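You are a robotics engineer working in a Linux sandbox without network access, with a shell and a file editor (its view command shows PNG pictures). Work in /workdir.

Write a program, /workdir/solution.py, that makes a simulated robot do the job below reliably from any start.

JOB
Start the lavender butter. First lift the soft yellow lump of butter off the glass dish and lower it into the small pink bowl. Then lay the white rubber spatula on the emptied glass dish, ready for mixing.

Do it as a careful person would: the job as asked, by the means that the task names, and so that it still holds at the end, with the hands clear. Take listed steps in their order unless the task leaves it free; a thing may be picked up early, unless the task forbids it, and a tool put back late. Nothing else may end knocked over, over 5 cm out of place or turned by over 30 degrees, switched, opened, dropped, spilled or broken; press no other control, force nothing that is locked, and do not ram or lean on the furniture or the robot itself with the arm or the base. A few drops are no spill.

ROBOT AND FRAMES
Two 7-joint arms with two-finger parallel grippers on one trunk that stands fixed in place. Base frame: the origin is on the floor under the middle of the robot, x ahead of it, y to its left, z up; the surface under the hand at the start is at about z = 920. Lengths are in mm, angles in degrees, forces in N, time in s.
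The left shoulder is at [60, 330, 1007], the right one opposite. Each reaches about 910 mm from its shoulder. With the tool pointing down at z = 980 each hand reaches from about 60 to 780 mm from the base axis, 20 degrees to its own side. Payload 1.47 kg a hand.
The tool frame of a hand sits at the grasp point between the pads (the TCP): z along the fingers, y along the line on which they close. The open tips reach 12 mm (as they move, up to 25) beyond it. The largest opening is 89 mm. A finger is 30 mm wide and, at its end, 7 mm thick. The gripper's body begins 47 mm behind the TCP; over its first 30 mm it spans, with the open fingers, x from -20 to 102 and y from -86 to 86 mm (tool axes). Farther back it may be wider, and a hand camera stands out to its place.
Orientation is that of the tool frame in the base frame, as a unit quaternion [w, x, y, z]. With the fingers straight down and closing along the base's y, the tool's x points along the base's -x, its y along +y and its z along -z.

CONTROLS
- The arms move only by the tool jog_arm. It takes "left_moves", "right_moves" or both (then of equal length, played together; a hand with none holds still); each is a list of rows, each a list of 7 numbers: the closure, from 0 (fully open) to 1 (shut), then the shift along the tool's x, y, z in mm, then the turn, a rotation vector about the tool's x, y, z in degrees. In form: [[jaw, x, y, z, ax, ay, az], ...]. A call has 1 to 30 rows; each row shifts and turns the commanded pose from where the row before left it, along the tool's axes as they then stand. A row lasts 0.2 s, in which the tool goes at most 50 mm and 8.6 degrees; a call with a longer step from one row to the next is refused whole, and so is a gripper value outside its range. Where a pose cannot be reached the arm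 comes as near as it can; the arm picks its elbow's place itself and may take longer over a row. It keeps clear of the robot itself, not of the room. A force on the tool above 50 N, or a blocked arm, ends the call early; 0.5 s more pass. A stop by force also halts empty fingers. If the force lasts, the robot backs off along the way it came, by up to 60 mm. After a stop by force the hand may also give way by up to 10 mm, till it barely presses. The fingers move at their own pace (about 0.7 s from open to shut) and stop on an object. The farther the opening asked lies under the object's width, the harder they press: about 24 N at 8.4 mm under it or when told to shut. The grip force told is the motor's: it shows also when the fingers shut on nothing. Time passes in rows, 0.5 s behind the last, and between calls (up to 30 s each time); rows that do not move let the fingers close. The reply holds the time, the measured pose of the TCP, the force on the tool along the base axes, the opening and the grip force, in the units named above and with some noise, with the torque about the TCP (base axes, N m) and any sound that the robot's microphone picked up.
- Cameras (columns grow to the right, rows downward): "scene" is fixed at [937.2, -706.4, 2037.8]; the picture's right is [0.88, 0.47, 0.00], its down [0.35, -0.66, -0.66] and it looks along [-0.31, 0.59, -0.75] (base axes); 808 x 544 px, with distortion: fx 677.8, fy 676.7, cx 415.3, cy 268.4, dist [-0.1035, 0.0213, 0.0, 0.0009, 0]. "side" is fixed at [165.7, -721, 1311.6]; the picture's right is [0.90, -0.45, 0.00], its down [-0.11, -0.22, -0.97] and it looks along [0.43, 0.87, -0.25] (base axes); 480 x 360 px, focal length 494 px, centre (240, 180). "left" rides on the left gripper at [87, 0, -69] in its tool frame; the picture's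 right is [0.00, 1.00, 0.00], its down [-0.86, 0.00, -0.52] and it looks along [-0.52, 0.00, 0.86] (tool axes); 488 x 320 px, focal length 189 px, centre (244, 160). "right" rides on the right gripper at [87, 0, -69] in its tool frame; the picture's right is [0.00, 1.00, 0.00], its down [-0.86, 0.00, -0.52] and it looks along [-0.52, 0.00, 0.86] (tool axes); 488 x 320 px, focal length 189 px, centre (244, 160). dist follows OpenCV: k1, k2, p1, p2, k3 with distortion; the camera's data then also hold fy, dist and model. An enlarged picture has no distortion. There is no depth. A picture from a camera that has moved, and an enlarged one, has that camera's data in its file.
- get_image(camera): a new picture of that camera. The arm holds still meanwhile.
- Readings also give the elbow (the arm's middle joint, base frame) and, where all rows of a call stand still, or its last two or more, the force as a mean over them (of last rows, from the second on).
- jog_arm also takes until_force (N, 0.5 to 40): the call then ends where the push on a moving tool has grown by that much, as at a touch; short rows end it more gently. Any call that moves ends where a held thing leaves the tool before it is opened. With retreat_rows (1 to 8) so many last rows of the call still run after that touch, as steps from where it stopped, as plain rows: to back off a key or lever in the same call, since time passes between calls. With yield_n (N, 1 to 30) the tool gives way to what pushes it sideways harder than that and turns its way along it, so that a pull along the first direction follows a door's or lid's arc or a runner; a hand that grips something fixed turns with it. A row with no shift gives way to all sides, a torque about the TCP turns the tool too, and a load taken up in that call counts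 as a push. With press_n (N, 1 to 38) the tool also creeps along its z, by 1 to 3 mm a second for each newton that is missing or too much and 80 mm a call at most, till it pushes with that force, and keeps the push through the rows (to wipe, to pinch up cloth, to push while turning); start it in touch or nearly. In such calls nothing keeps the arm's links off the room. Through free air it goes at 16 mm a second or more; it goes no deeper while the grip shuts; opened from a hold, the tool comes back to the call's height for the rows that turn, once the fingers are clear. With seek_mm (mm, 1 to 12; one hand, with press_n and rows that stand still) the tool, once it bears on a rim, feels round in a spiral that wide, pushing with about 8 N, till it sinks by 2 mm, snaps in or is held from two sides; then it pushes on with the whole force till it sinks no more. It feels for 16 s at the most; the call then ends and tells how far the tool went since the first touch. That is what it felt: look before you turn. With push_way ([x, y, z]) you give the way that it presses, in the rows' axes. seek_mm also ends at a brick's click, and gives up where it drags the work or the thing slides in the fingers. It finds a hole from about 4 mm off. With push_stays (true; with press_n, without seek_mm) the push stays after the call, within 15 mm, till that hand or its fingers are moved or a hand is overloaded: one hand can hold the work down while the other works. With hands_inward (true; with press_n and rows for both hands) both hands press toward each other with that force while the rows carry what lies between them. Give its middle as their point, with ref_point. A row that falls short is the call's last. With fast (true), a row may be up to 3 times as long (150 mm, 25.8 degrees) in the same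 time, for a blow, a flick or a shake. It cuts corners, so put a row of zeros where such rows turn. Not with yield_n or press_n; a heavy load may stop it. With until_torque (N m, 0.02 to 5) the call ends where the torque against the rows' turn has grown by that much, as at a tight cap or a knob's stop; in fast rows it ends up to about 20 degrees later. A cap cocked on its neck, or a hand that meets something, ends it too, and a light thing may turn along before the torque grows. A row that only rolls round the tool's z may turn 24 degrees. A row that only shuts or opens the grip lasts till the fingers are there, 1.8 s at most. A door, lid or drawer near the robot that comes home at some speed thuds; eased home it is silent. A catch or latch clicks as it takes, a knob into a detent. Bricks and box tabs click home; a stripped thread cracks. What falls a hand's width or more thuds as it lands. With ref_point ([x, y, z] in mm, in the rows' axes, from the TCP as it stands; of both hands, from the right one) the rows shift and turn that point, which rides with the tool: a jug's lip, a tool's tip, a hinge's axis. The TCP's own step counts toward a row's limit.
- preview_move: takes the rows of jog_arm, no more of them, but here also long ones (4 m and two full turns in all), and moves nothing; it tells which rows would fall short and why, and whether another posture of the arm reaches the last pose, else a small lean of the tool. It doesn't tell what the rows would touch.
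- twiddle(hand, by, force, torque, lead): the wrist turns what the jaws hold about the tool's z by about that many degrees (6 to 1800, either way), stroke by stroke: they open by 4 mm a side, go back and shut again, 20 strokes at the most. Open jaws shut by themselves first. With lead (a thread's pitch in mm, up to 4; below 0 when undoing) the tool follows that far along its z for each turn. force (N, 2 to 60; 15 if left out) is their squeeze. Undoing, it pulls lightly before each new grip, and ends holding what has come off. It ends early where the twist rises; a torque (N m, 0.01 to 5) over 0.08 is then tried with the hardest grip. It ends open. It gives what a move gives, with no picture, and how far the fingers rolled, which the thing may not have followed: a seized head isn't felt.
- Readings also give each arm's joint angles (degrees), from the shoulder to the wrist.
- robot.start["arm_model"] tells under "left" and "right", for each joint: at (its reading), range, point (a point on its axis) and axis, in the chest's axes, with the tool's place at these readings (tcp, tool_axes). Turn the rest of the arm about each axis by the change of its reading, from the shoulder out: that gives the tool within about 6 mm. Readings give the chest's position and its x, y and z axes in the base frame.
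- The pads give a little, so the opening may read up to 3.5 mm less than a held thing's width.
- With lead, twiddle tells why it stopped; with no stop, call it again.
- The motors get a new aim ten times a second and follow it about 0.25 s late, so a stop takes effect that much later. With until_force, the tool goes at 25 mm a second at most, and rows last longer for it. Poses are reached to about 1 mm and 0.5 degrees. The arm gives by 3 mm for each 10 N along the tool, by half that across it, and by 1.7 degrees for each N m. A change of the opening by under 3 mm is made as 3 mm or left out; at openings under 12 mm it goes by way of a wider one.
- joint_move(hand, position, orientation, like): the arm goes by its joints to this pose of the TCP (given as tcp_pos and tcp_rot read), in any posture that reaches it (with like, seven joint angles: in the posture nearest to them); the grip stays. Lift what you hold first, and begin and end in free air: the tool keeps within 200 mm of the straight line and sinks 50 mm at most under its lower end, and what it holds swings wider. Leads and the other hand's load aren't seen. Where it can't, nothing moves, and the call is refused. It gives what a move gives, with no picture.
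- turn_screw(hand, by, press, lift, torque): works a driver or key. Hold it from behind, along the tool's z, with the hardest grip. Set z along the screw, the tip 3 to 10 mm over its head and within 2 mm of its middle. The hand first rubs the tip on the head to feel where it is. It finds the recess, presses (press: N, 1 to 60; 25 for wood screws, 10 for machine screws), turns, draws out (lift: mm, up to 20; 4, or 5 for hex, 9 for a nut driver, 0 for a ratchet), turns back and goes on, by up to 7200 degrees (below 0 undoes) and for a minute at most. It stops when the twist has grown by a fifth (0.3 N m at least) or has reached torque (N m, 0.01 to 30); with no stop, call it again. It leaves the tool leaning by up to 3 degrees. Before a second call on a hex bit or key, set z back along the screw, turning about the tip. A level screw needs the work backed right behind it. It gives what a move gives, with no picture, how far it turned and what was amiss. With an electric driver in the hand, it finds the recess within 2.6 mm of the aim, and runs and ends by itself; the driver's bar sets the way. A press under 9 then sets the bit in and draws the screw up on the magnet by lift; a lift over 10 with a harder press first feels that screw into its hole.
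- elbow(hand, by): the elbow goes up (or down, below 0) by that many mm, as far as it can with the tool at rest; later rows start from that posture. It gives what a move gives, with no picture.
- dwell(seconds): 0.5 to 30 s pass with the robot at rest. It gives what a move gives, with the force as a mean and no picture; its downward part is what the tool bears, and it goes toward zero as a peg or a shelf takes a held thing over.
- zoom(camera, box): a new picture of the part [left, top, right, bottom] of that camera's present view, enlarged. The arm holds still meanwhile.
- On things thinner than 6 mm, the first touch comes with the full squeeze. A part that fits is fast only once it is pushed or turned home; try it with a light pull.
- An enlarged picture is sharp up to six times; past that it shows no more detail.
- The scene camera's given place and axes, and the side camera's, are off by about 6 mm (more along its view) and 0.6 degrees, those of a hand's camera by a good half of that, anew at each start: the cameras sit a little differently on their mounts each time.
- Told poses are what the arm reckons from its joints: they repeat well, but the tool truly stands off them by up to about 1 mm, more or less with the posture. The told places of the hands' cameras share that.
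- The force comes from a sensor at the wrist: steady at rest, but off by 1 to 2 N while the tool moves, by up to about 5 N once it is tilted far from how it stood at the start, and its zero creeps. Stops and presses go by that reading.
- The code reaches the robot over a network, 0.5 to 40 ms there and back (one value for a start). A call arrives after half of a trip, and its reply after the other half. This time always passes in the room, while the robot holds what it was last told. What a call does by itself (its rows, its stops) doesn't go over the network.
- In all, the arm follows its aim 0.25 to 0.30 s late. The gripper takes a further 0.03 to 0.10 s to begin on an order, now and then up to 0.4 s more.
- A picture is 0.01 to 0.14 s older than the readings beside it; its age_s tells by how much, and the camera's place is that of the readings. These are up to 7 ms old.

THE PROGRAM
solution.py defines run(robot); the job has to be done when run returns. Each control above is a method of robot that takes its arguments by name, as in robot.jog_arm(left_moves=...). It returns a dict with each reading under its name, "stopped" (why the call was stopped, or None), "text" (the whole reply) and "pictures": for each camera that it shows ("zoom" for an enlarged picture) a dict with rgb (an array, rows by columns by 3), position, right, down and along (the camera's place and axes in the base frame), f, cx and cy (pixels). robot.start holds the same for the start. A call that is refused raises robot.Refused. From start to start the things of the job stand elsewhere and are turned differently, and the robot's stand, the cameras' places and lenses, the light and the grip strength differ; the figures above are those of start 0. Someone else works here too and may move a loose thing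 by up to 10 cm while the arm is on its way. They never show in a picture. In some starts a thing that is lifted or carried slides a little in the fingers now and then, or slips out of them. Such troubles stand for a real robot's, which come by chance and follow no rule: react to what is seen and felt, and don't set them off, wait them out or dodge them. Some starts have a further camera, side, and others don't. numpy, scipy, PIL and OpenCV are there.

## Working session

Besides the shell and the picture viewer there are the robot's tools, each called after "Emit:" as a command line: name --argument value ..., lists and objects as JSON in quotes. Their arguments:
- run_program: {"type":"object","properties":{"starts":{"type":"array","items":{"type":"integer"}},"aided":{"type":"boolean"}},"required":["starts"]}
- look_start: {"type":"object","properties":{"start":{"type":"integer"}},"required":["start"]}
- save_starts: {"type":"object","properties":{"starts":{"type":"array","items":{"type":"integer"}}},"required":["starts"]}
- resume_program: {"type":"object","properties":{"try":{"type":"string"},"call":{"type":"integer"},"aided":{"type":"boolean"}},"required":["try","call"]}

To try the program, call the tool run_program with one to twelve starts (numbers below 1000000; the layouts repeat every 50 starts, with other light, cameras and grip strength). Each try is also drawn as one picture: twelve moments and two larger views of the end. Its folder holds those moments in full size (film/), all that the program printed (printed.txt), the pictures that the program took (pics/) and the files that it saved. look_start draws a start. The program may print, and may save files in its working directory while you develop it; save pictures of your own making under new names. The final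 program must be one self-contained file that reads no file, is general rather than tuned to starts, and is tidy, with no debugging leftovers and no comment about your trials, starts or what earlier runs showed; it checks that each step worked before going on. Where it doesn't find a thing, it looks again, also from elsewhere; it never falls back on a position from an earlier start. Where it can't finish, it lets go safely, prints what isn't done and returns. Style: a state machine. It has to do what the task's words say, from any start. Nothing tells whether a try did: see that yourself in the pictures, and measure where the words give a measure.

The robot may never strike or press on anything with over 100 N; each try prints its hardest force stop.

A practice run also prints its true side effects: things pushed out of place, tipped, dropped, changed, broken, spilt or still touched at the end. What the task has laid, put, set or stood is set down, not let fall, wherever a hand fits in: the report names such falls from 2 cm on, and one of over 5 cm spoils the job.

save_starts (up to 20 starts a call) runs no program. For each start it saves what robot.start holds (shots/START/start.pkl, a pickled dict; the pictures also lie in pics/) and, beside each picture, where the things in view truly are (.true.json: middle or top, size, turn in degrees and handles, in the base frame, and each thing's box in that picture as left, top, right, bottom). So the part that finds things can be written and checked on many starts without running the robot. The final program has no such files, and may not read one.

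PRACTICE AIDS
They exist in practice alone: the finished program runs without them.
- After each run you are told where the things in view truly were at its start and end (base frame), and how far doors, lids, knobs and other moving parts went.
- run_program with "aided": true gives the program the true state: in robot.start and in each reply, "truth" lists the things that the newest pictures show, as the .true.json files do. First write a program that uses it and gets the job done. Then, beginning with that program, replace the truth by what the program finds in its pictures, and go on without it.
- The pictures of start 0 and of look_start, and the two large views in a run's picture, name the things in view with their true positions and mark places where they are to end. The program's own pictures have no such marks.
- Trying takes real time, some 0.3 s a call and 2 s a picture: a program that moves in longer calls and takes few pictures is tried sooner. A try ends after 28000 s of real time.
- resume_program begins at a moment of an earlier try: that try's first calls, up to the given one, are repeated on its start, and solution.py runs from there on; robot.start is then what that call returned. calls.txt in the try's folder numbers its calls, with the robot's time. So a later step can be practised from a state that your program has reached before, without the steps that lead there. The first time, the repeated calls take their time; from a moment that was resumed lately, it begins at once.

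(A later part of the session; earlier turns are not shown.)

```bash
cd /workdir && ls && wc -l p_*.py && cat p_head.py p_motion.py
```

```text
__pycache__
bak
build.sh
cl.sh
cov.py
dev.py
ev1.out
ev1.py
hm.py
kin.py
lg.sh
lib0.py
mont.py
o1.py
o2.py
p_dev.py
p_drop.py
p_head.py
p_hook.py
p_job.py
p_motion.py
p_near.py
p_vision.py
pics
pics.py
pl.py
reach.py
runs
sh.sh
shots
solution.py
start0
t1.py
t2.py
t3.py
t4.py
tbl.py
v
vw.sh
   56 p_dev.py
   19 p_drop.py
   50 p_head.py
   12 p_hook.py
  455 p_job.py
  245 p_motion.py
   23 p_near.py
  269 p_vision.py
 1129 total
"""Start the lavender butter: the butter goes into the pink bowl, then the spatula onto the glass dish.

Lengths are in mm, angles in degrees, forces in N; places are in the base frame.
"""
import itertools
from contextlib import suppress
from dataclasses import dataclass, replace
from enum import Enum, auto
from functools import cached_property

import cv2
import numpy as np
from scipy import fft, ndimage
from scipy.spatial import cKDTree
from scipy.spatial.transform import Rotation

UP = np.array([0.0, 0.0, 1.0])

# The things. Heights are nominal: every grip and every setting down finds its own by touch.
COUNTER = 920.0
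BOARD = COUNTER + 4
DISH_FLOOR, DISH_RIM, DISH_RADIUS, DISH_RING = COUNTER + 6, COUNTER + 31, 85.0, (50.0, 59.0)
BOWL_FLOOR, BOWL_RIM, BOWL_RADIUS = COUNTER + 7, COUNTER + 74, 71.5
WALLS = {"dish": [(DISH_RADIUS, DISH_RIM)],      # radii and heights of what stands in the way of a hand
         "bowl": [(48, COUNTER + 15), (60, COUNTER + 30), (68, COUNTER + 50), (BOWL_RADIUS, BOWL_RIM)]}
NECK, BALANCE = 38.0, 25.0     # where the blade begins and where the spatula balances, from its middle
SPATULA_SIDE = [(-110, 0), (-110, 7), (NECK, 5.3), (43, 14), (52, 20), (74, 21), (97, 20), (106, 13), (110, 0)]
WORK_MIDDLE, WORK_HALF = np.array([650.0, 0.0, COUNTER]), 400.0


def wrap(angle):
    return (angle + 180.0) % 360.0 - 180.0


def heading(yaw):
    return np.array([np.cos(np.radians(yaw)), np.sin(np.radians(yaw)), 0.0])


def bearing(way):
    return float(np.degrees(np.arctan2(way[1], way[0])))


def at(place, z):
    return np.array([place[0], place[1], z], float)


def apart(a, b):
    """Distance in plan."""
    return float(np.hypot(a[0] - b[0], a[1] - b[1]))



# ---------------------------------------------------------------------------------------------- moving

OPEN = 89.0
GENTLE_GRIP = 5.8
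WRIST_BACK, WRIST_ASIDE = 247.0, 76.0     # the wrist's centre from the TCP, along the tool and across it
REACH = 636.0                             # the most asked from shoulder to wrist
WRIST_TURN = 155.0                        # the most asked of the last joint
SWING_LEVEL = COUNTER + 320              # above everything on the counter
ELBOW_UP = [-25.0, -20.0, 0.0, 80.0, 0.0, 115.0, 90.0]     # the joint angles at the lookout
CAMERA = (87, 0, -69)                     # in the tool's axes
HAND_BALLS = [(0, 0, -160, 45), (0, 0, -205, 45), (0, 0, -252, 46), (0, 18, -90, 42), (0, -18, -90, 42),
              (-45, 0, -105, 32), (50, 0, -95, 22), (87, 0, -75, 26)]


class Setback(Exception):
    """A step did not work out."""


@dataclass(frozen=True)
class Pose:
    """A pose of the tool: its x points along the yaw, and pitch leans the fingers that way."""
    place: np.ndarray
    yaw: float
    pitch: float = 0.0
    roll: float = 0.0

    @cached_property
    def axes(self):
        return Rotation.from_euler("ZYX", [self.yaw, -self.pitch, self.roll], degrees=True).as_matrix() * [1, -1, -1]

    def locate(self, points):
        """Where points given in the tool's axes are."""
        return self.place + np.asarray(points) @ self.axes.T

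    def shifted(self, by):
        return replace(self, place=self.place + by)

    def at_height(self, z):
        return replace(self, place=at(self.place, z))

    def backed_off(self, by):
        return self.shifted(-by * self.axes[:, 2])

    def gap(self, other):
        """The distance and the angle to another pose."""
        turn = np.linalg.norm(rotation_vector(self.axes.T @ other.axes))
        return np.linalg.norm(self.place - other.place), np.degrees(turn)

    def close_to(self, other, distance, angle):
        return all(np.less(self.gap(other), (distance, angle)))


def rotation_vector(matrix):
    return Rotation.from_matrix(matrix).as_rotvec()


def fingertip(opening):
    """How far the tips stand out beyond the TCP; the fingers swing forward as they close."""
    return np.sqrt(55.0 ** 2 - ((opening - 18) / 2) ** 2) - 30.0


def touching(point, yaw, pitch, opening):
    """The pose in which the fingertips stand on a level surface, on either side of the point."""
    sine, cosine = np.sin(np.radians(pitch)), np.cos(np.radians(pitch))
    behind = fingertip(opening) * sine - 15 * min(1.0, pitch / 30) * cosine
    return Pose(point - behind * heading(yaw) + (fingertip(opening) * cosine + 15 * sine) * UP, yaw, pitch)


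class Linkage:
    """The arm's joints and links, to tell beforehand where the whole arm will pass."""

    def __init__(self, start, side):
        self.model = {name: np.array(values) for name, values in start["arm_model"][side].items()}
        self.chest = np.array(start["chest position"])
        self.shoulder = self.chest + self.model["point"][0]
        self.outward = np.sign(self.shoulder[1])

    def frames(self, angles):
        """The joints' points and axes, and the tool's place and axes."""
        turn, shift, points, axes = np.eye(3), self.chest, [], []
        for point, axis, angle in zip(self.model["point"], self.model["axis"], angles - self.model["at"]):
            points.append(turn @ point + shift)
            axes.append(turn @ axis)
            turn = turn @ cv2.Rodrigues(axis * np.radians(angle))[0]
            shift = points[-1] - turn @ point
        return np.array(points), np.array(axes), turn @ self.model["tcp"] + shift, turn @ self.model["tool_axes"].T

    def solve(self, angles, pose):
        """Like the arm itself, takes the least change of the joints that gives the pose; None if there is none."""
        for _ in range(6):
            points, axes, place, tool = self.frames(angles)
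            error = np.append((pose.place - place) / 1000, rotation_vector(pose.axes @ tool.T))
            if np.linalg.norm(error) < 0.003:
                low, high = self.model["range"].T
                return angles if np.all((low < angles) & (angles < high)) else None
            jacobian = np.vstack([np.cross(axes, place - points).T / 1000, axes.T])
            angles = angles + np.degrees(jacobian.T @ np.linalg.solve(jacobian @ jacobian.T + 1e-5 * np.eye(6), error))
        return None

    def balls(self, angles):
        """Elbow, forearm and wrist as rows of centre and radius; the housings bulge to the outer side."""
        points, axes = self.frames(angles)[:2]
        elbow, wrist = points[3], points[5]
        waist = wrist + 170 * self.outward * axes[4]
        elbow_cap, wrist_cap = elbow + 62 * self.outward * axes[3], wrist + 58 * self.outward * axes[5]
        big = [points[2], elbow, *np.linspace(elbow_cap, waist, 4)]
        small = [wrist, *np.linspace(wrist_cap, waist, 4)[:3]]
        return [[*centre, 52] for centre in big] + [[*centre, 46] for centre in small]

    def wrist(self, pose):
        along = pose.axes[:, 2]
        on_axis = pose.place - WRIST_BACK * along
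        inward = self.shoulder - on_axis
        inward -= (inward @ along) * along
        return on_axis + WRIST_ASIDE * inward / np.linalg.norm(inward)

    def stretch(self, pose):
        return np.linalg.norm(self.wrist(pose) - self.shoulder)

    def wrist_turn(self, pose):
        return wrap(pose.yaw - bearing(pose.place - self.shoulder))

    def reaches(self, pose):
        return abs(self.wrist_turn(pose)) <= WRIST_TURN and self.stretch(pose) <= REACH

    def within_reach(self, pose):
        """The pose, drawn toward the shoulder as far as need be."""
        for _ in range(4):
            excess = self.stretch(pose) - REACH
            if excess <= 0:
                break
            pose = pose.shifted(excess * heading(bearing(self.shoulder - self.wrist(pose))))
        return pose

    def route(self, corners, step=30.0, turn=6.5):
        """Poses along straight legs through the corners, as far as they are in reach; the wrist avoids its stop."""
        def numbers(pose):
            yaw = bearing(pose.place - self.shoulder) + self.wrist_turn(pose)
            return np.array([*pose.place, yaw, pose.pitch, pose.roll])

        poses = []
        for a, b in zip(map(numbers, corners), map(numbers, corners[1:])):
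            count = int(np.ceil(max(np.linalg.norm((b - a)[:3]) / step, np.linalg.norm((b - a)[3:]) / turn) - 0.02))
            poses += [Pose(point[:3], *point[3:]) for point in np.linspace(a, b, count + 1)[1:]]
        return [self.within_reach(pose) for pose in poses or corners[-1:]]


class Arm(Linkage):
    def __init__(self, robot, side):
        super().__init__(robot.start, side)
        self.robot, self.side, self.reply = robot, side, robot.start
        place = at([370.0, 470.0 * self.outward], COUNTER + 360)
        self.lookout = Pose(place, bearing(place - WORK_MIDDLE + (60, 0, 0)), -20.0)
        self.opening = OPEN
        self.load = None

    def reading(self, name):
        return self.reply[f"{self.side}_{name}"]

    @property
    def pose(self):
        axes = Rotation.from_quat(np.roll(self.reading("tcp_rot"), -1)).as_matrix()
        yaw, pitch, roll = Rotation.from_matrix(axes * [1, -1, -1]).as_euler("ZYX", degrees=True)
        return Pose(np.array(self.reading("tcp_pos")), yaw, -pitch, roll)

    @property
    def angles(self):
        return np.array(self.reading("joint angles"))

    def body(self, angles, pose, opening):
        """Arm, hand and load as rows of centre and radius."""
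        fingers = [(0, side * (opening / 2 + out), z, radius)
                   for side in (1, -1) for out, z, radius in ((0, 5, 18), (5, -15, 18), (18, -40, 26))]
        hand = np.array(HAND_BALLS + fingers + (self.load.balls if self.load else []), float)
        hand[:, :3] = pose.locate(hand[:, :3])
        return np.vstack([hand, self.balls(angles)])

    def sweep(self, poses, opening):
        """The body at each of the poses, or None if the arm cannot follow them."""
        angles, bodies = self.angles, []
        for pose in poses:
            angles = self.solve(angles, pose)
            if angles is None:
                return None
            bodies.append(self.body(angles, pose, opening))
        return np.array(bodies)

    def rows(self, poses):
        rows = []
        for a, b in zip([self.pose] + poses, poses):
            turn = np.degrees(rotation_vector(a.axes.T @ b.axes))
            rows.append([1 - self.opening / OPEN, *(a.axes.T @ (b.place - a.place)).tolist(), *turn.tolist()])
        return rows

    def jog(self, rows, **options):
        self.reply = self.robot.jog_arm(**{f"{self.side}_moves": rows}, **options)
        return self.reply["stopped"]

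    def follow(self, poses, feel=None):
        """Goes through the poses. With feel, it stops at a push of that size, and tells whether it did."""
        options = {"until_force": feel} if feel else {}
        while poses:
            leg, poses = poses[:30], poses[30:]
            stopped = self.jog(self.rows(leg), **options) or ""
            if self.load and (not self.holds() or "left the tool" in stopped):
                if not self.squeeze():
                    raise Setback(f"the {self.load.name} slipped out of the fingers")
                ahead = leg[np.argmin([sum(self.pose.gap(pose)) for pose in leg]) + 1:] + poses
                poses = ahead and self.route([self.pose, ahead[0]]) + ahead[1:]
            elif stopped and feel:
                return True
            elif stopped:
                raise Setback(f"the {self.side} arm was stopped: {stopped}")
        return False

    def move(self, *corners, step=30.0, feel=None):
        return self.follow(self.route([self.pose, *corners], step), feel)

    def set_opening(self, opening, rows=1):
        self.opening = float(np.clip(opening, 0.0, OPEN))
        self.jog([[1 - self.opening / OPEN, 0, 0, 0, 0, 0, 0]] * rows)

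    def holds(self):
        return self.reading("finger_force") > 3.0 and self.reading("width") > 5.0

    def squeeze(self):
        """Closes by small steps, no further than it takes to hold a soft thing, and tells whether it holds one."""
        self.set_opening(self.opening, rows=3)
        while self.reading("finger_force") < GENTLE_GRIP and self.opening > 22:
            self.set_opening(self.opening - 3.5, rows=3)
        return self.holds()

    def park(self):
        """Rises, then swings to the lookout by the joints, which also takes back whatever the elbow has wandered."""
        if self.pose.close_to(self.lookout, 20.0, 8.0):
            return
        if self.pose.place[2] < SWING_LEVEL - 10:
            self.move(self.pose.at_height(SWING_LEVEL))
        orientation = np.roll(Rotation.from_matrix(self.lookout.axes).as_quat(), 1)
        self.reply = self.robot.joint_move(hand=self.side, position=self.lookout.place.tolist(),
                                           orientation=orientation.tolist(), like=ELBOW_UP)
        if self.opening < OPEN:
            self.set_opening(OPEN)
```

```bash
cd /workdir && cat p_job.py
```

```text
# ---------------------------------------------------------------------------------------------- the job

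FINDERS = {"dish": find_dish, "bowl": find_bowl, "butter": find_butter, "spatula": find_spatula}
NEARBY = 140.0            # how far from its last place a thing is sought first
TOUCH = 2.5
MARGIN = 35.0             # the room wanted round the arm
LEAST_ROOM = -3.0         # the balls that stand for the arm are roomier than it is
MAP_SWELL = 12.0          # tall things are mapped at least this much larger than they are
BUTTER_LEVEL = BOWL_RIM + 60
BUTTER_OPENING = 72.0

# Ways to take the spatula and to draw it nearer: where along it, the opening, how far beyond it, and a cost.
SPATULA_GRIPS = [(along, opening, 0, (12 - along) / 12 + (50 - opening) / 9)
                 for along in (12, -15, -50, -80) for opening in (50, 32)]
SPATULA_HOOKS = [(BALANCE, 70, 42, 3), (10, 24, 28, 5), (-45, 24, 28, 6), (-90, 24, 28, 7), (80, 24, 42, 7)]
MOST_STEPS = 45


class State(Enum):
    SURVEY = auto()
    TAKE_BUTTER = auto()
    LOWER_BUTTER = auto()
    TAKE_SPATULA = auto()
    LAY_SPATULA = auto()
    RECOVER = auto()
    GIVE_UP = auto()
    END = auto()


@dataclass
class Plan:
    arm: Arm
    pose: Pose                  # where the work is done
    hover: Pose                 # where the hand looks before it goes there
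    opening: float
    cost: float
    avoid: tuple                # of dish and bowl, those that the work is not done in
    along: float = 0.0          # where the spatula is taken, from its middle
    stroke: np.ndarray = None   # set if the spatula is only to be drawn nearer

    def corners(self):
        return [self.pose] if self.stroke is None else [self.pose, self.pose.shifted(self.stroke)]


@dataclass
class Load:
    name: str
    origin: Pose                # where it was taken
    middle: np.ndarray          # in the tool's axes
    balls: list


class Job:
    def __init__(self, robot):
        self.robot = robot
        self.arms = [Arm(robot, "left"), Arm(robot, "right")]
        self.seen = {}
        self.obstacles = cKDTree(np.empty((0, 3)))
        self.to_do = ["butter", "spatula"]
        self.poses_tried = []

    def run(self):
        actions = {State.SURVEY: self.survey, State.TAKE_BUTTER: self.take_butter,
                   State.LOWER_BUTTER: self.lower_butter, State.TAKE_SPATULA: self.take_spatula,
                   State.LAY_SPATULA: self.lay_spatula, State.RECOVER: self.recover, State.GIVE_UP: self.give_up}
        state, steps = State.SURVEY, 0
        while state is not State.END:
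            steps += 1
            state = state if steps < MOST_STEPS else State.GIVE_UP
            try:
                state = actions[state]()
            except (Setback, self.robot.Refused) as trouble:
                print(f"{state.name}: {trouble}")
                state = State.END if state is State.GIVE_UP else State.RECOVER
        if "butter" in self.to_do:
            print("Not done: the butter is not in the bowl.")
        if "spatula" in self.to_do:
            print("Not done: the spatula is not on the dish.")

    # States.

    def survey(self):
        """With both hands out of the way, finds everything and decides what is left to do."""
        self.park()
        pictures = [self.picture(camera) for camera in ("scene", "left", "right")]
        self.obstacles = cKDTree(tall_things(pictures))
        for name in FINDERS:
            self.search(name, pictures)
        if 0.6 < self.butter_offset() < 1.2:
            self.notice_closely("butter", self.look_down(self.seen["butter"].place))
        undone = {"butter": self.butter_offset() > 0.75, "spatula": self.spatula_offset() > 0.45}
        self.to_do = [name for name in undone if undone[name]]
        if not self.to_do:
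            self.park()
            return State.END
        return State.TAKE_BUTTER if undone["butter"] else State.TAKE_SPATULA

    def take_butter(self):
        plan = self.approach(self.butter_grips, "butter")
        if not self.land(plan, "butter"):
            return State.TAKE_BUTTER
        arm = self.make_ready_to_close(plan, 30.0)
        arm.opening = plan.opening - 24
        if not arm.squeeze():
            raise Setback("the fingers closed on no butter")
        arm.load = Load("butter", arm.pose, np.zeros(3), [(0, 0, -5, 30)])
        clear = arm.pose.shifted(self.way_out(["bowl"]) + 40 * UP)
        arm.move(clear, clear.at_height(BUTTER_LEVEL), step=12.0)
        return State.LOWER_BUTTER

    def lower_butter(self):
        plan = self.approach(lambda: self.bowl_places(self.arm), "bowl")
        if not self.land(plan, "bowl"):
            return State.LOWER_BUTTER
        self.let_go()
        self.arm.move(plan.hover, step=15.0)
        return State.SURVEY

    def take_spatula(self):
        plan = self.approach(self.spatula_grips, "spatula")
        if not self.land(plan, "spatula"):
            return State.TAKE_SPATULA
        if plan.stroke is not None:
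            self.draw_nearer(plan)
            return State.TAKE_SPATULA
        arm = self.make_ready_to_close(plan, 10.0)
        arm.set_opening(0.0)
        if not arm.holds():
            raise Setback("the fingers closed on no spatula")
        pose = arm.pose
        way = heading(pose.yaw) * np.sign(np.cos(np.radians(pose.yaw - self.seen["spatula"].yaw)))
        middle = (-touching(np.zeros(3), pose.yaw, pose.pitch, 10.0).place - plan.along * way) @ pose.axes
        balls = [(*(middle + far * way @ pose.axes), 20) for far in np.linspace(-95, 95, 7)]
        arm.load = Load("spatula", pose, middle, balls)
        clear = pose.shifted(self.way_out(plan.avoid) + 12 * UP)
        arm.move(clear, clear.shifted(36 * UP), step=12.0)
        return State.LAY_SPATULA

    def lay_spatula(self):
        plan = self.approach(lambda: self.dish_places(self.arm), "dish")
        if not self.land(plan, "dish"):
            return State.LAY_SPATULA
        self.let_go()
        return State.SURVEY

    def recover(self):
        """Sets down what is still held, where it came from if there is a way, and lifts the hand clear."""
        arm = self.arm
        if arm.load and arm.squeeze():
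            with suppress(Setback):
                self.travel(arm, arm.load.origin.shifted(45 * UP))
            with suppress(Setback):
                arm.move(arm.pose.at_height(COUNTER), step=4.0, feel=TOUCH)
        if arm.load:
            self.let_go()
        arm.set_opening(max(arm.opening, arm.reading("width") + 15))
        if arm.pose.place[2] < BOWL_RIM:
            arm.move(arm.pose.backed_off(60))
        arm.park()
        return State.SURVEY

    def give_up(self):
        self.recover()
        return State.END

    # Looking.

    def picture(self, camera):
        picture = self.robot.get_image(camera=camera)["pictures"][camera]
        if camera != "scene":
            return picture
        return painted_out(picture, np.vstack([arm.body(arm.angles, arm.pose, arm.opening) for arm in self.arms]))

    def enlarged(self, camera, picture, place):
        """A sharper picture of the surroundings of a place, or None if the camera does not see it."""
        column, row = project(picture, place)
        height, width = picture["rgb"].shape[:2]
        if not (0 < column < width and 0 < row < height):
            return None
        half = 260 * picture["f"] / np.linalg.norm(place - picture["position"])
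        box = np.clip([column - half, row - half, column + half, row + half], 0, [width, height] * 2)
        return self.robot.zoom(camera=camera, box=[int(edge) for edge in box])["pictures"]["zoom"]

    def notice(self, name, picture, near, within):
        sighting = picture and FINDERS[name](picture, near, within)
        if sighting:
            self.seen[name] = sighting
        return bool(sighting)

    def notice_closely(self, name, picture):
        """Finds a thing near its last place, and in the same picture the dish or bowl that stands next to it."""
        if not self.notice(name, picture, self.seen[name].place, NEARBY):
            return False
        for vessel in WALLS:
            if 30 < apart(self.seen[vessel].place, self.seen[name].place) < 160:
                self.notice(vessel, picture, self.seen[vessel].place, 40.0)
        return True

    def look_down(self, spot):
        """A picture from well above a spot, by the nearer hand."""
        arm = min(self.arms, key=lambda arm: apart(arm.shoulder, spot))
        self.travel(arm, touching(at(spot, COUNTER), bearing(spot - arm.shoulder), 30.0, OPEN).backed_off(260))
        return self.picture(arm.side)

    def search(self, name, pictures):
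        """Tries the pictures at hand, then takes new ones from above, further and further from the last place."""
        last = self.seen.get(name) or (self.seen["dish"] if name == "butter" else None)
        near = last.place if last else WORK_MIDDLE
        for within in (NEARBY, WORK_HALF) if last else (WORK_HALF,):
            if any(self.notice(name, picture, near, within) for picture in pictures):
                return
        spots = [WORK_MIDDLE + (x, y, 0) for x in (-150, 150) for y in (-170, 170)]
        for spot in [near] + sorted(spots, key=lambda spot: apart(spot, near)):
            if self.notice(name, self.look_down(spot), spot, 250.0):
                return
        raise Setback(f"the {name} is not to be seen")

    def views(self, place):
        """Pictures of a place, one by one: by the working hand, by it from higher up, and by the other cameras."""
        arm, pose = self.arm, self.arm.pose
        yield self.picture(arm.side)
        arm.move(pose.shifted(70 * UP), step=15.0)
        from_higher_up = self.picture(arm.side)
        arm.move(pose, step=15.0)
        yield from_higher_up
        for camera in [other.side for other in self.arms if other is not arm] + ["scene"]:
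            yield self.enlarged(camera, self.picture(camera), place)

    def look_again(self, name):
        if not any(self.notice_closely(name, picture) for picture in self.views(self.seen[name].place)):
            raise Setback(f"the {name} is no longer where it was")

    def butter_offset(self):
        """From the bowl's middle, in radii."""
        return apart(self.seen["butter"].place, self.seen["bowl"].place) / BOWL_RADIUS

    def spatula_offset(self):
        """From the dish's middle, in radii."""
        spatula = self.seen["spatula"]
        return apart(spatula.place + BALANCE / 2 * heading(spatula.yaw), self.seen["dish"].place) / DISH_RADIUS

    # Planning.

    def bowl_places(self, arm):
        for yaw, pitch in itertools.product([arm.pose.yaw, *range(0, 360, 15)], (0.0, 10.0, 20.0)):
            pose = touching(at(self.seen["bowl"].place, BOWL_FLOOR + 4), yaw, pitch, 30.0)
            yield Plan(arm, pose, pose.at_height(BUTTER_LEVEL), 55.0, pitch / 3, ("dish",))

    def butter_grips(self):
        """Grips across the least width if there is room, from where the bowl does not hide the butter."""
        butter = self.seen["butter"]
        on_dish = apart(butter.place, self.seen["dish"].place) < DISH_RADIUS
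        foot, avoid = at(butter.place, DISH_FLOOR if on_dish else COUNTER), ("bowl",) if on_dish else tuple(WALLS)
        for arm in self.arms:
            onward = min((plan.cost + (not arm.reaches(plan.hover)) for plan in self.bowl_places(arm)
                          if arm.reaches(plan.pose.shifted(12 * UP))), default=None)
            if onward is None:
                continue
            for flip, skew, pitch in itertools.product((0, 180), range(-75, 91, 15), range(0, 51, 10)):
                opening = BUTTER_OPENING + abs(skew) / 6
                pose = touching(foot, butter.yaw + flip + skew, pitch, opening)
                hover = pose.backed_off(60).shifted(20 * UP)
                sight = hover.locate(CAMERA) - butter.place
                at_rim_height = butter.place + sight * (BOWL_RIM - butter.place[2]) / sight[2]
                hidden = apart(at_rim_height, self.seen["bowl"].place) < BOWL_RADIUS
                yield Plan(arm, pose, hover, opening, onward + pitch / 10 + abs(skew) / 12 + 3 * hidden, avoid)

    def spatula_grips(self):
        """Grips near the balance point, leaning as little as the reach allows, and strokes that draw it nearer."""
        spatula = self.seen["spatula"]
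        foot, way = spatula.place - 5 * UP, heading(spatula.yaw)
        from_dish = min(apart(foot + along * way, self.seen["dish"].place) for along in range(-95, 96, 10))
        avoid = ("bowl",) if from_dish < 70 else tuple(WALLS)
        room_to_draw = min(apart(foot, self.seen[name].place) for name in WALLS) > 200
        for arm, flip, skew, pitch in itertools.product(self.arms, (0, 180), (0, -12, 12, -24, 24), range(0, 56, 5)):
            yaw, cost = spatula.yaw + flip + skew, pitch / 20 + abs(skew) / 12
            for along, opening, _, extra in SPATULA_GRIPS:
                opening += abs(skew) / 2
                pose = touching(foot + along * way, yaw, pitch, opening)
                yield Plan(arm, pose, pose.backed_off(75), opening, cost + extra, avoid, along)
            outward = heading(yaw + 90)
            if room_to_draw and outward @ heading(bearing(foot - arm.shoulder)) > 0.7:
                for (along, opening, beyond, extra), length in itertools.product(SPATULA_HOOKS, (110, 70)):
                    pose = touching(foot + along * way + beyond * outward, yaw + 90, pitch, opening)
                    yield Plan(arm, pose, pose.backed_off(75), opening, cost + extra + (110 - length) / 20, avoid,
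                               stroke=-length * outward)

    def dish_places(self, arm):
        """Across the rim, level as it was taken, with the middle over the dish's middle."""
        load = arm.load
        for yaw in [arm.pose.yaw, *range(0, 360, 10)]:
            axes = Pose(load.origin.place, yaw, load.origin.pitch).axes
            pose = Pose(at(self.seen["dish"].place, DISH_RIM) - axes @ load.middle, yaw, load.origin.pitch)
            sideways = abs(np.sin(np.radians(arm.wrist_turn(pose))))
            yield Plan(arm, pose, pose.shifted(28 * UP), 35.0, sideways * pose.pitch / 20, ("bowl",))

    def room_along(self, arm, poses, opening, avoid):
        """The least gap between the arm and the things round it at each pose, or None if it cannot follow them."""
        balls = arm.sweep(poses, opening)
        if balls is None:
            return None
        gaps = self.obstacles.query(balls[..., :3], distance_upper_bound=80)[0] + MAP_SWELL
        for name in self.seen.keys() & avoid:
            off_axis = np.linalg.norm(balls[..., :2] - self.seen[name].place[:2], axis=-1)
            for radius, z in WALLS[name]:
                gaps = np.minimum(gaps, np.hypot(off_axis - radius, balls[..., 2] - z))
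        return np.minimum((gaps - balls[..., 3]).min(1), MARGIN)

    def best_route(self, arm, goal, opening, avoid, onward=()):
        """The route to the goal on a low level with room enough, and the cost of it and of going onward."""
        start, best = arm.pose, (np.inf, None)
        rest = arm.route([goal, *onward])
        for rise in range(0, 200, 20):
            level = max(start.place[2], goal.place[2]) + rise
            route = arm.route([start, start.at_height(level), goal.at_height(level), goal], 20.0 if arm.load else 30.0)
            room = self.room_along(arm, route + rest, opening, avoid)
            if room is None:
                break
            on_the_way, at_work = room[:len(route)].min(), room[len(route):].min()
            if on_the_way > min(room[0] - 3, LEAST_ROOM) and at_work > LEAST_ROOM:
                cost = ((MARGIN - on_the_way) ** 2 + (MARGIN - at_work) ** 2) / 160 + rise / 60
                best = min(best, (cost, route), key=lambda option: option[0])
            if at_work <= LEAST_ROOM or on_the_way > min(room[0], at_work) - 3:
                break
        return best

    def choose(self, plans):
        """The best plan in reach, counting the way there and how tight the quarters are."""
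        plans = [plan for plan in plans if plan.arm.reaches(plan.pose.shifted(12 * UP))]
        for plan in plans:
            arm, now = plan.arm, plan.arm.pose
            plan.hover = arm.within_reach(plan.hover)
            plan.cost += apart(now.place, plan.hover.place) / 400
            plan.cost += abs(arm.wrist_turn(plan.pose) - arm.wrist_turn(now)) / 150
            if not arm.load:
                plan.cost += 2 * sum(plan.pose.close_to(tried, 20.0, 20.0) for tried in self.poses_tried)
        best, least = None, np.inf
        for plan in sorted(plans, key=lambda plan: plan.cost):
            if plan.cost >= least:
                break
            cost = plan.cost + self.best_route(plan.arm, plan.hover, plan.opening, plan.avoid, plan.corners())[0]
            if cost < least:
                best, least = plan, cost
        return best

    def way_out(self, vessels):
        """The level shift that brings the load out from under the rims of these vessels."""
        balls, shift = np.array(self.arm.load.balls), np.zeros(3)
        for name in vessels:
            middle, (rim, _) = self.seen[name].place, WALLS[name][-1]
            nearest = min(self.arm.pose.locate(balls[:, :3]), key=lambda centre: apart(centre, middle))
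            overlap = rim + 10 + balls[0, 3] - apart(nearest, middle)
            shift += max(overlap, 0.0) * heading(bearing(nearest - middle))
        return shift

    # Moving.

    def park(self):
        for arm in self.arms:
            arm.park()

    def travel(self, arm, goal, avoid=tuple(WALLS)):
        for other in self.arms:
            if other is not arm:
                other.park()
        self.arm, goal = arm, arm.within_reach(goal)
        route = self.best_route(arm, goal, arm.reading("width"), avoid)[1]
        if route is None:
            raise Setback(f"the {arm.side} arm has no clear way")
        arm.follow(route)
        if not arm.pose.close_to(goal, 15.0, 6.0):
            raise Setback(f"the {arm.side} arm fell short")

    def approach(self, make_plans, name):
        """Hovers by a thing and looks, until two looks in a row agree and the hand needs no more than a nudge."""
        at_rest = False
        for looks in range(9):
            plan = self.choose(make_plans())
            if plan is None and not self.arm.load:
                self.notice_closely(name, self.look_down(self.seen[name].place))
                plan, at_rest = self.choose(make_plans()), False
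            if plan is None:
                raise Setback(f"there is no safe way to the {name}")
            if at_rest and plan.arm is self.arm and plan.arm.pose.close_to(plan.hover, 30.0, 20.0):
                return plan
            if not plan.arm.load:
                plan.arm.opening = OPEN
            self.travel(plan.arm, plan.hover, plan.avoid)
            before = self.seen[name].place
            self.look_again(name)
            at_rest = looks > 0 and apart(before, self.seen[name].place) < 6
        raise Setback(f"the {name} does not stay in one place")

    def feel_down(self, plan):
        """Sinks onto what lies under the pose and tells how much higher than planned that is."""
        arm, pose = plan.arm, plan.pose
        if arm.load:
            arm.move(pose.at_height(arm.pose.place[2]), step=15.0)
        else:
            arm.opening = plan.opening
            arm.move(plan.hover)
        arm.move(pose.shifted(12 * UP), step=5.0, feel=TOUCH + 1.5)
        for _ in range(2):
            if not arm.move(arm.pose.at_height(pose.place[2] - 40), step=3.0, feel=TOUCH):
                raise Setback("there is nothing under the hand")
            if arm.pose.place[2] < pose.place[2] + 4:
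                break
        return arm.pose.place[2] - pose.place[2]

    def land(self, plan, name):
        """Comes down to a thing. If the touch or a last look is amiss, it rises and looks; False if it has moved."""
        arm, aimed_at = plan.arm, self.seen[name]
        self.poses_tried.append(plan.pose)
        if abs(self.feel_down(plan)) < 7:
            glimpse = FINDERS[name](self.picture(arm.side), aimed_at.place, NEARBY)
            if not glimpse or apart(glimpse.place, aimed_at.place) < 22:
                return True
        arm.move(arm.pose.shifted(12 * UP), plan.hover, step=15.0)
        self.look_again(name)
        if apart(self.seen[name].place, aimed_at.place) > 10:
            return False
        if self.feel_down(plan) > 35:
            raise Setback(f"something is in the way to the {name}")
        return True

    def make_ready_to_close(self, plan, width):
        """Rises by as much as the fingertips will swing forward in closing to that width."""
        arm = plan.arm
        swing = fingertip(width) - fingertip(plan.opening)
        arm.move(arm.pose.shifted((swing * np.cos(np.radians(plan.pose.pitch)) + 1.0) * UP))
        return arm

    def draw_nearer(self, plan):
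        """The far finger of the open hand slides the spatula toward the robot."""
        arm = plan.arm
        arm.move(arm.pose.shifted(2.5 * UP))
        arm.move(arm.pose.shifted(plan.stroke), step=10.0)
        arm.move(arm.pose.shifted(-0.05 * plan.stroke + 40 * UP))
        self.seen["spatula"].place += 0.6 * plan.stroke

    def let_go(self):
        """Opens wider and wider while rising, as the inside of the bowl widens, so that nothing comes up again."""
        arm, load = self.arm, self.arm.load
        arm.load = None
        self.seen[load.name].place = arm.pose.locate(load.middle) + 5 * UP
        for _ in range(3):
            arm.set_opening(arm.reading("width") + 17, rows=2)
            arm.move(arm.pose.shifted(14 * UP), step=7.0)


def run(robot):
    Job(robot).run()
```

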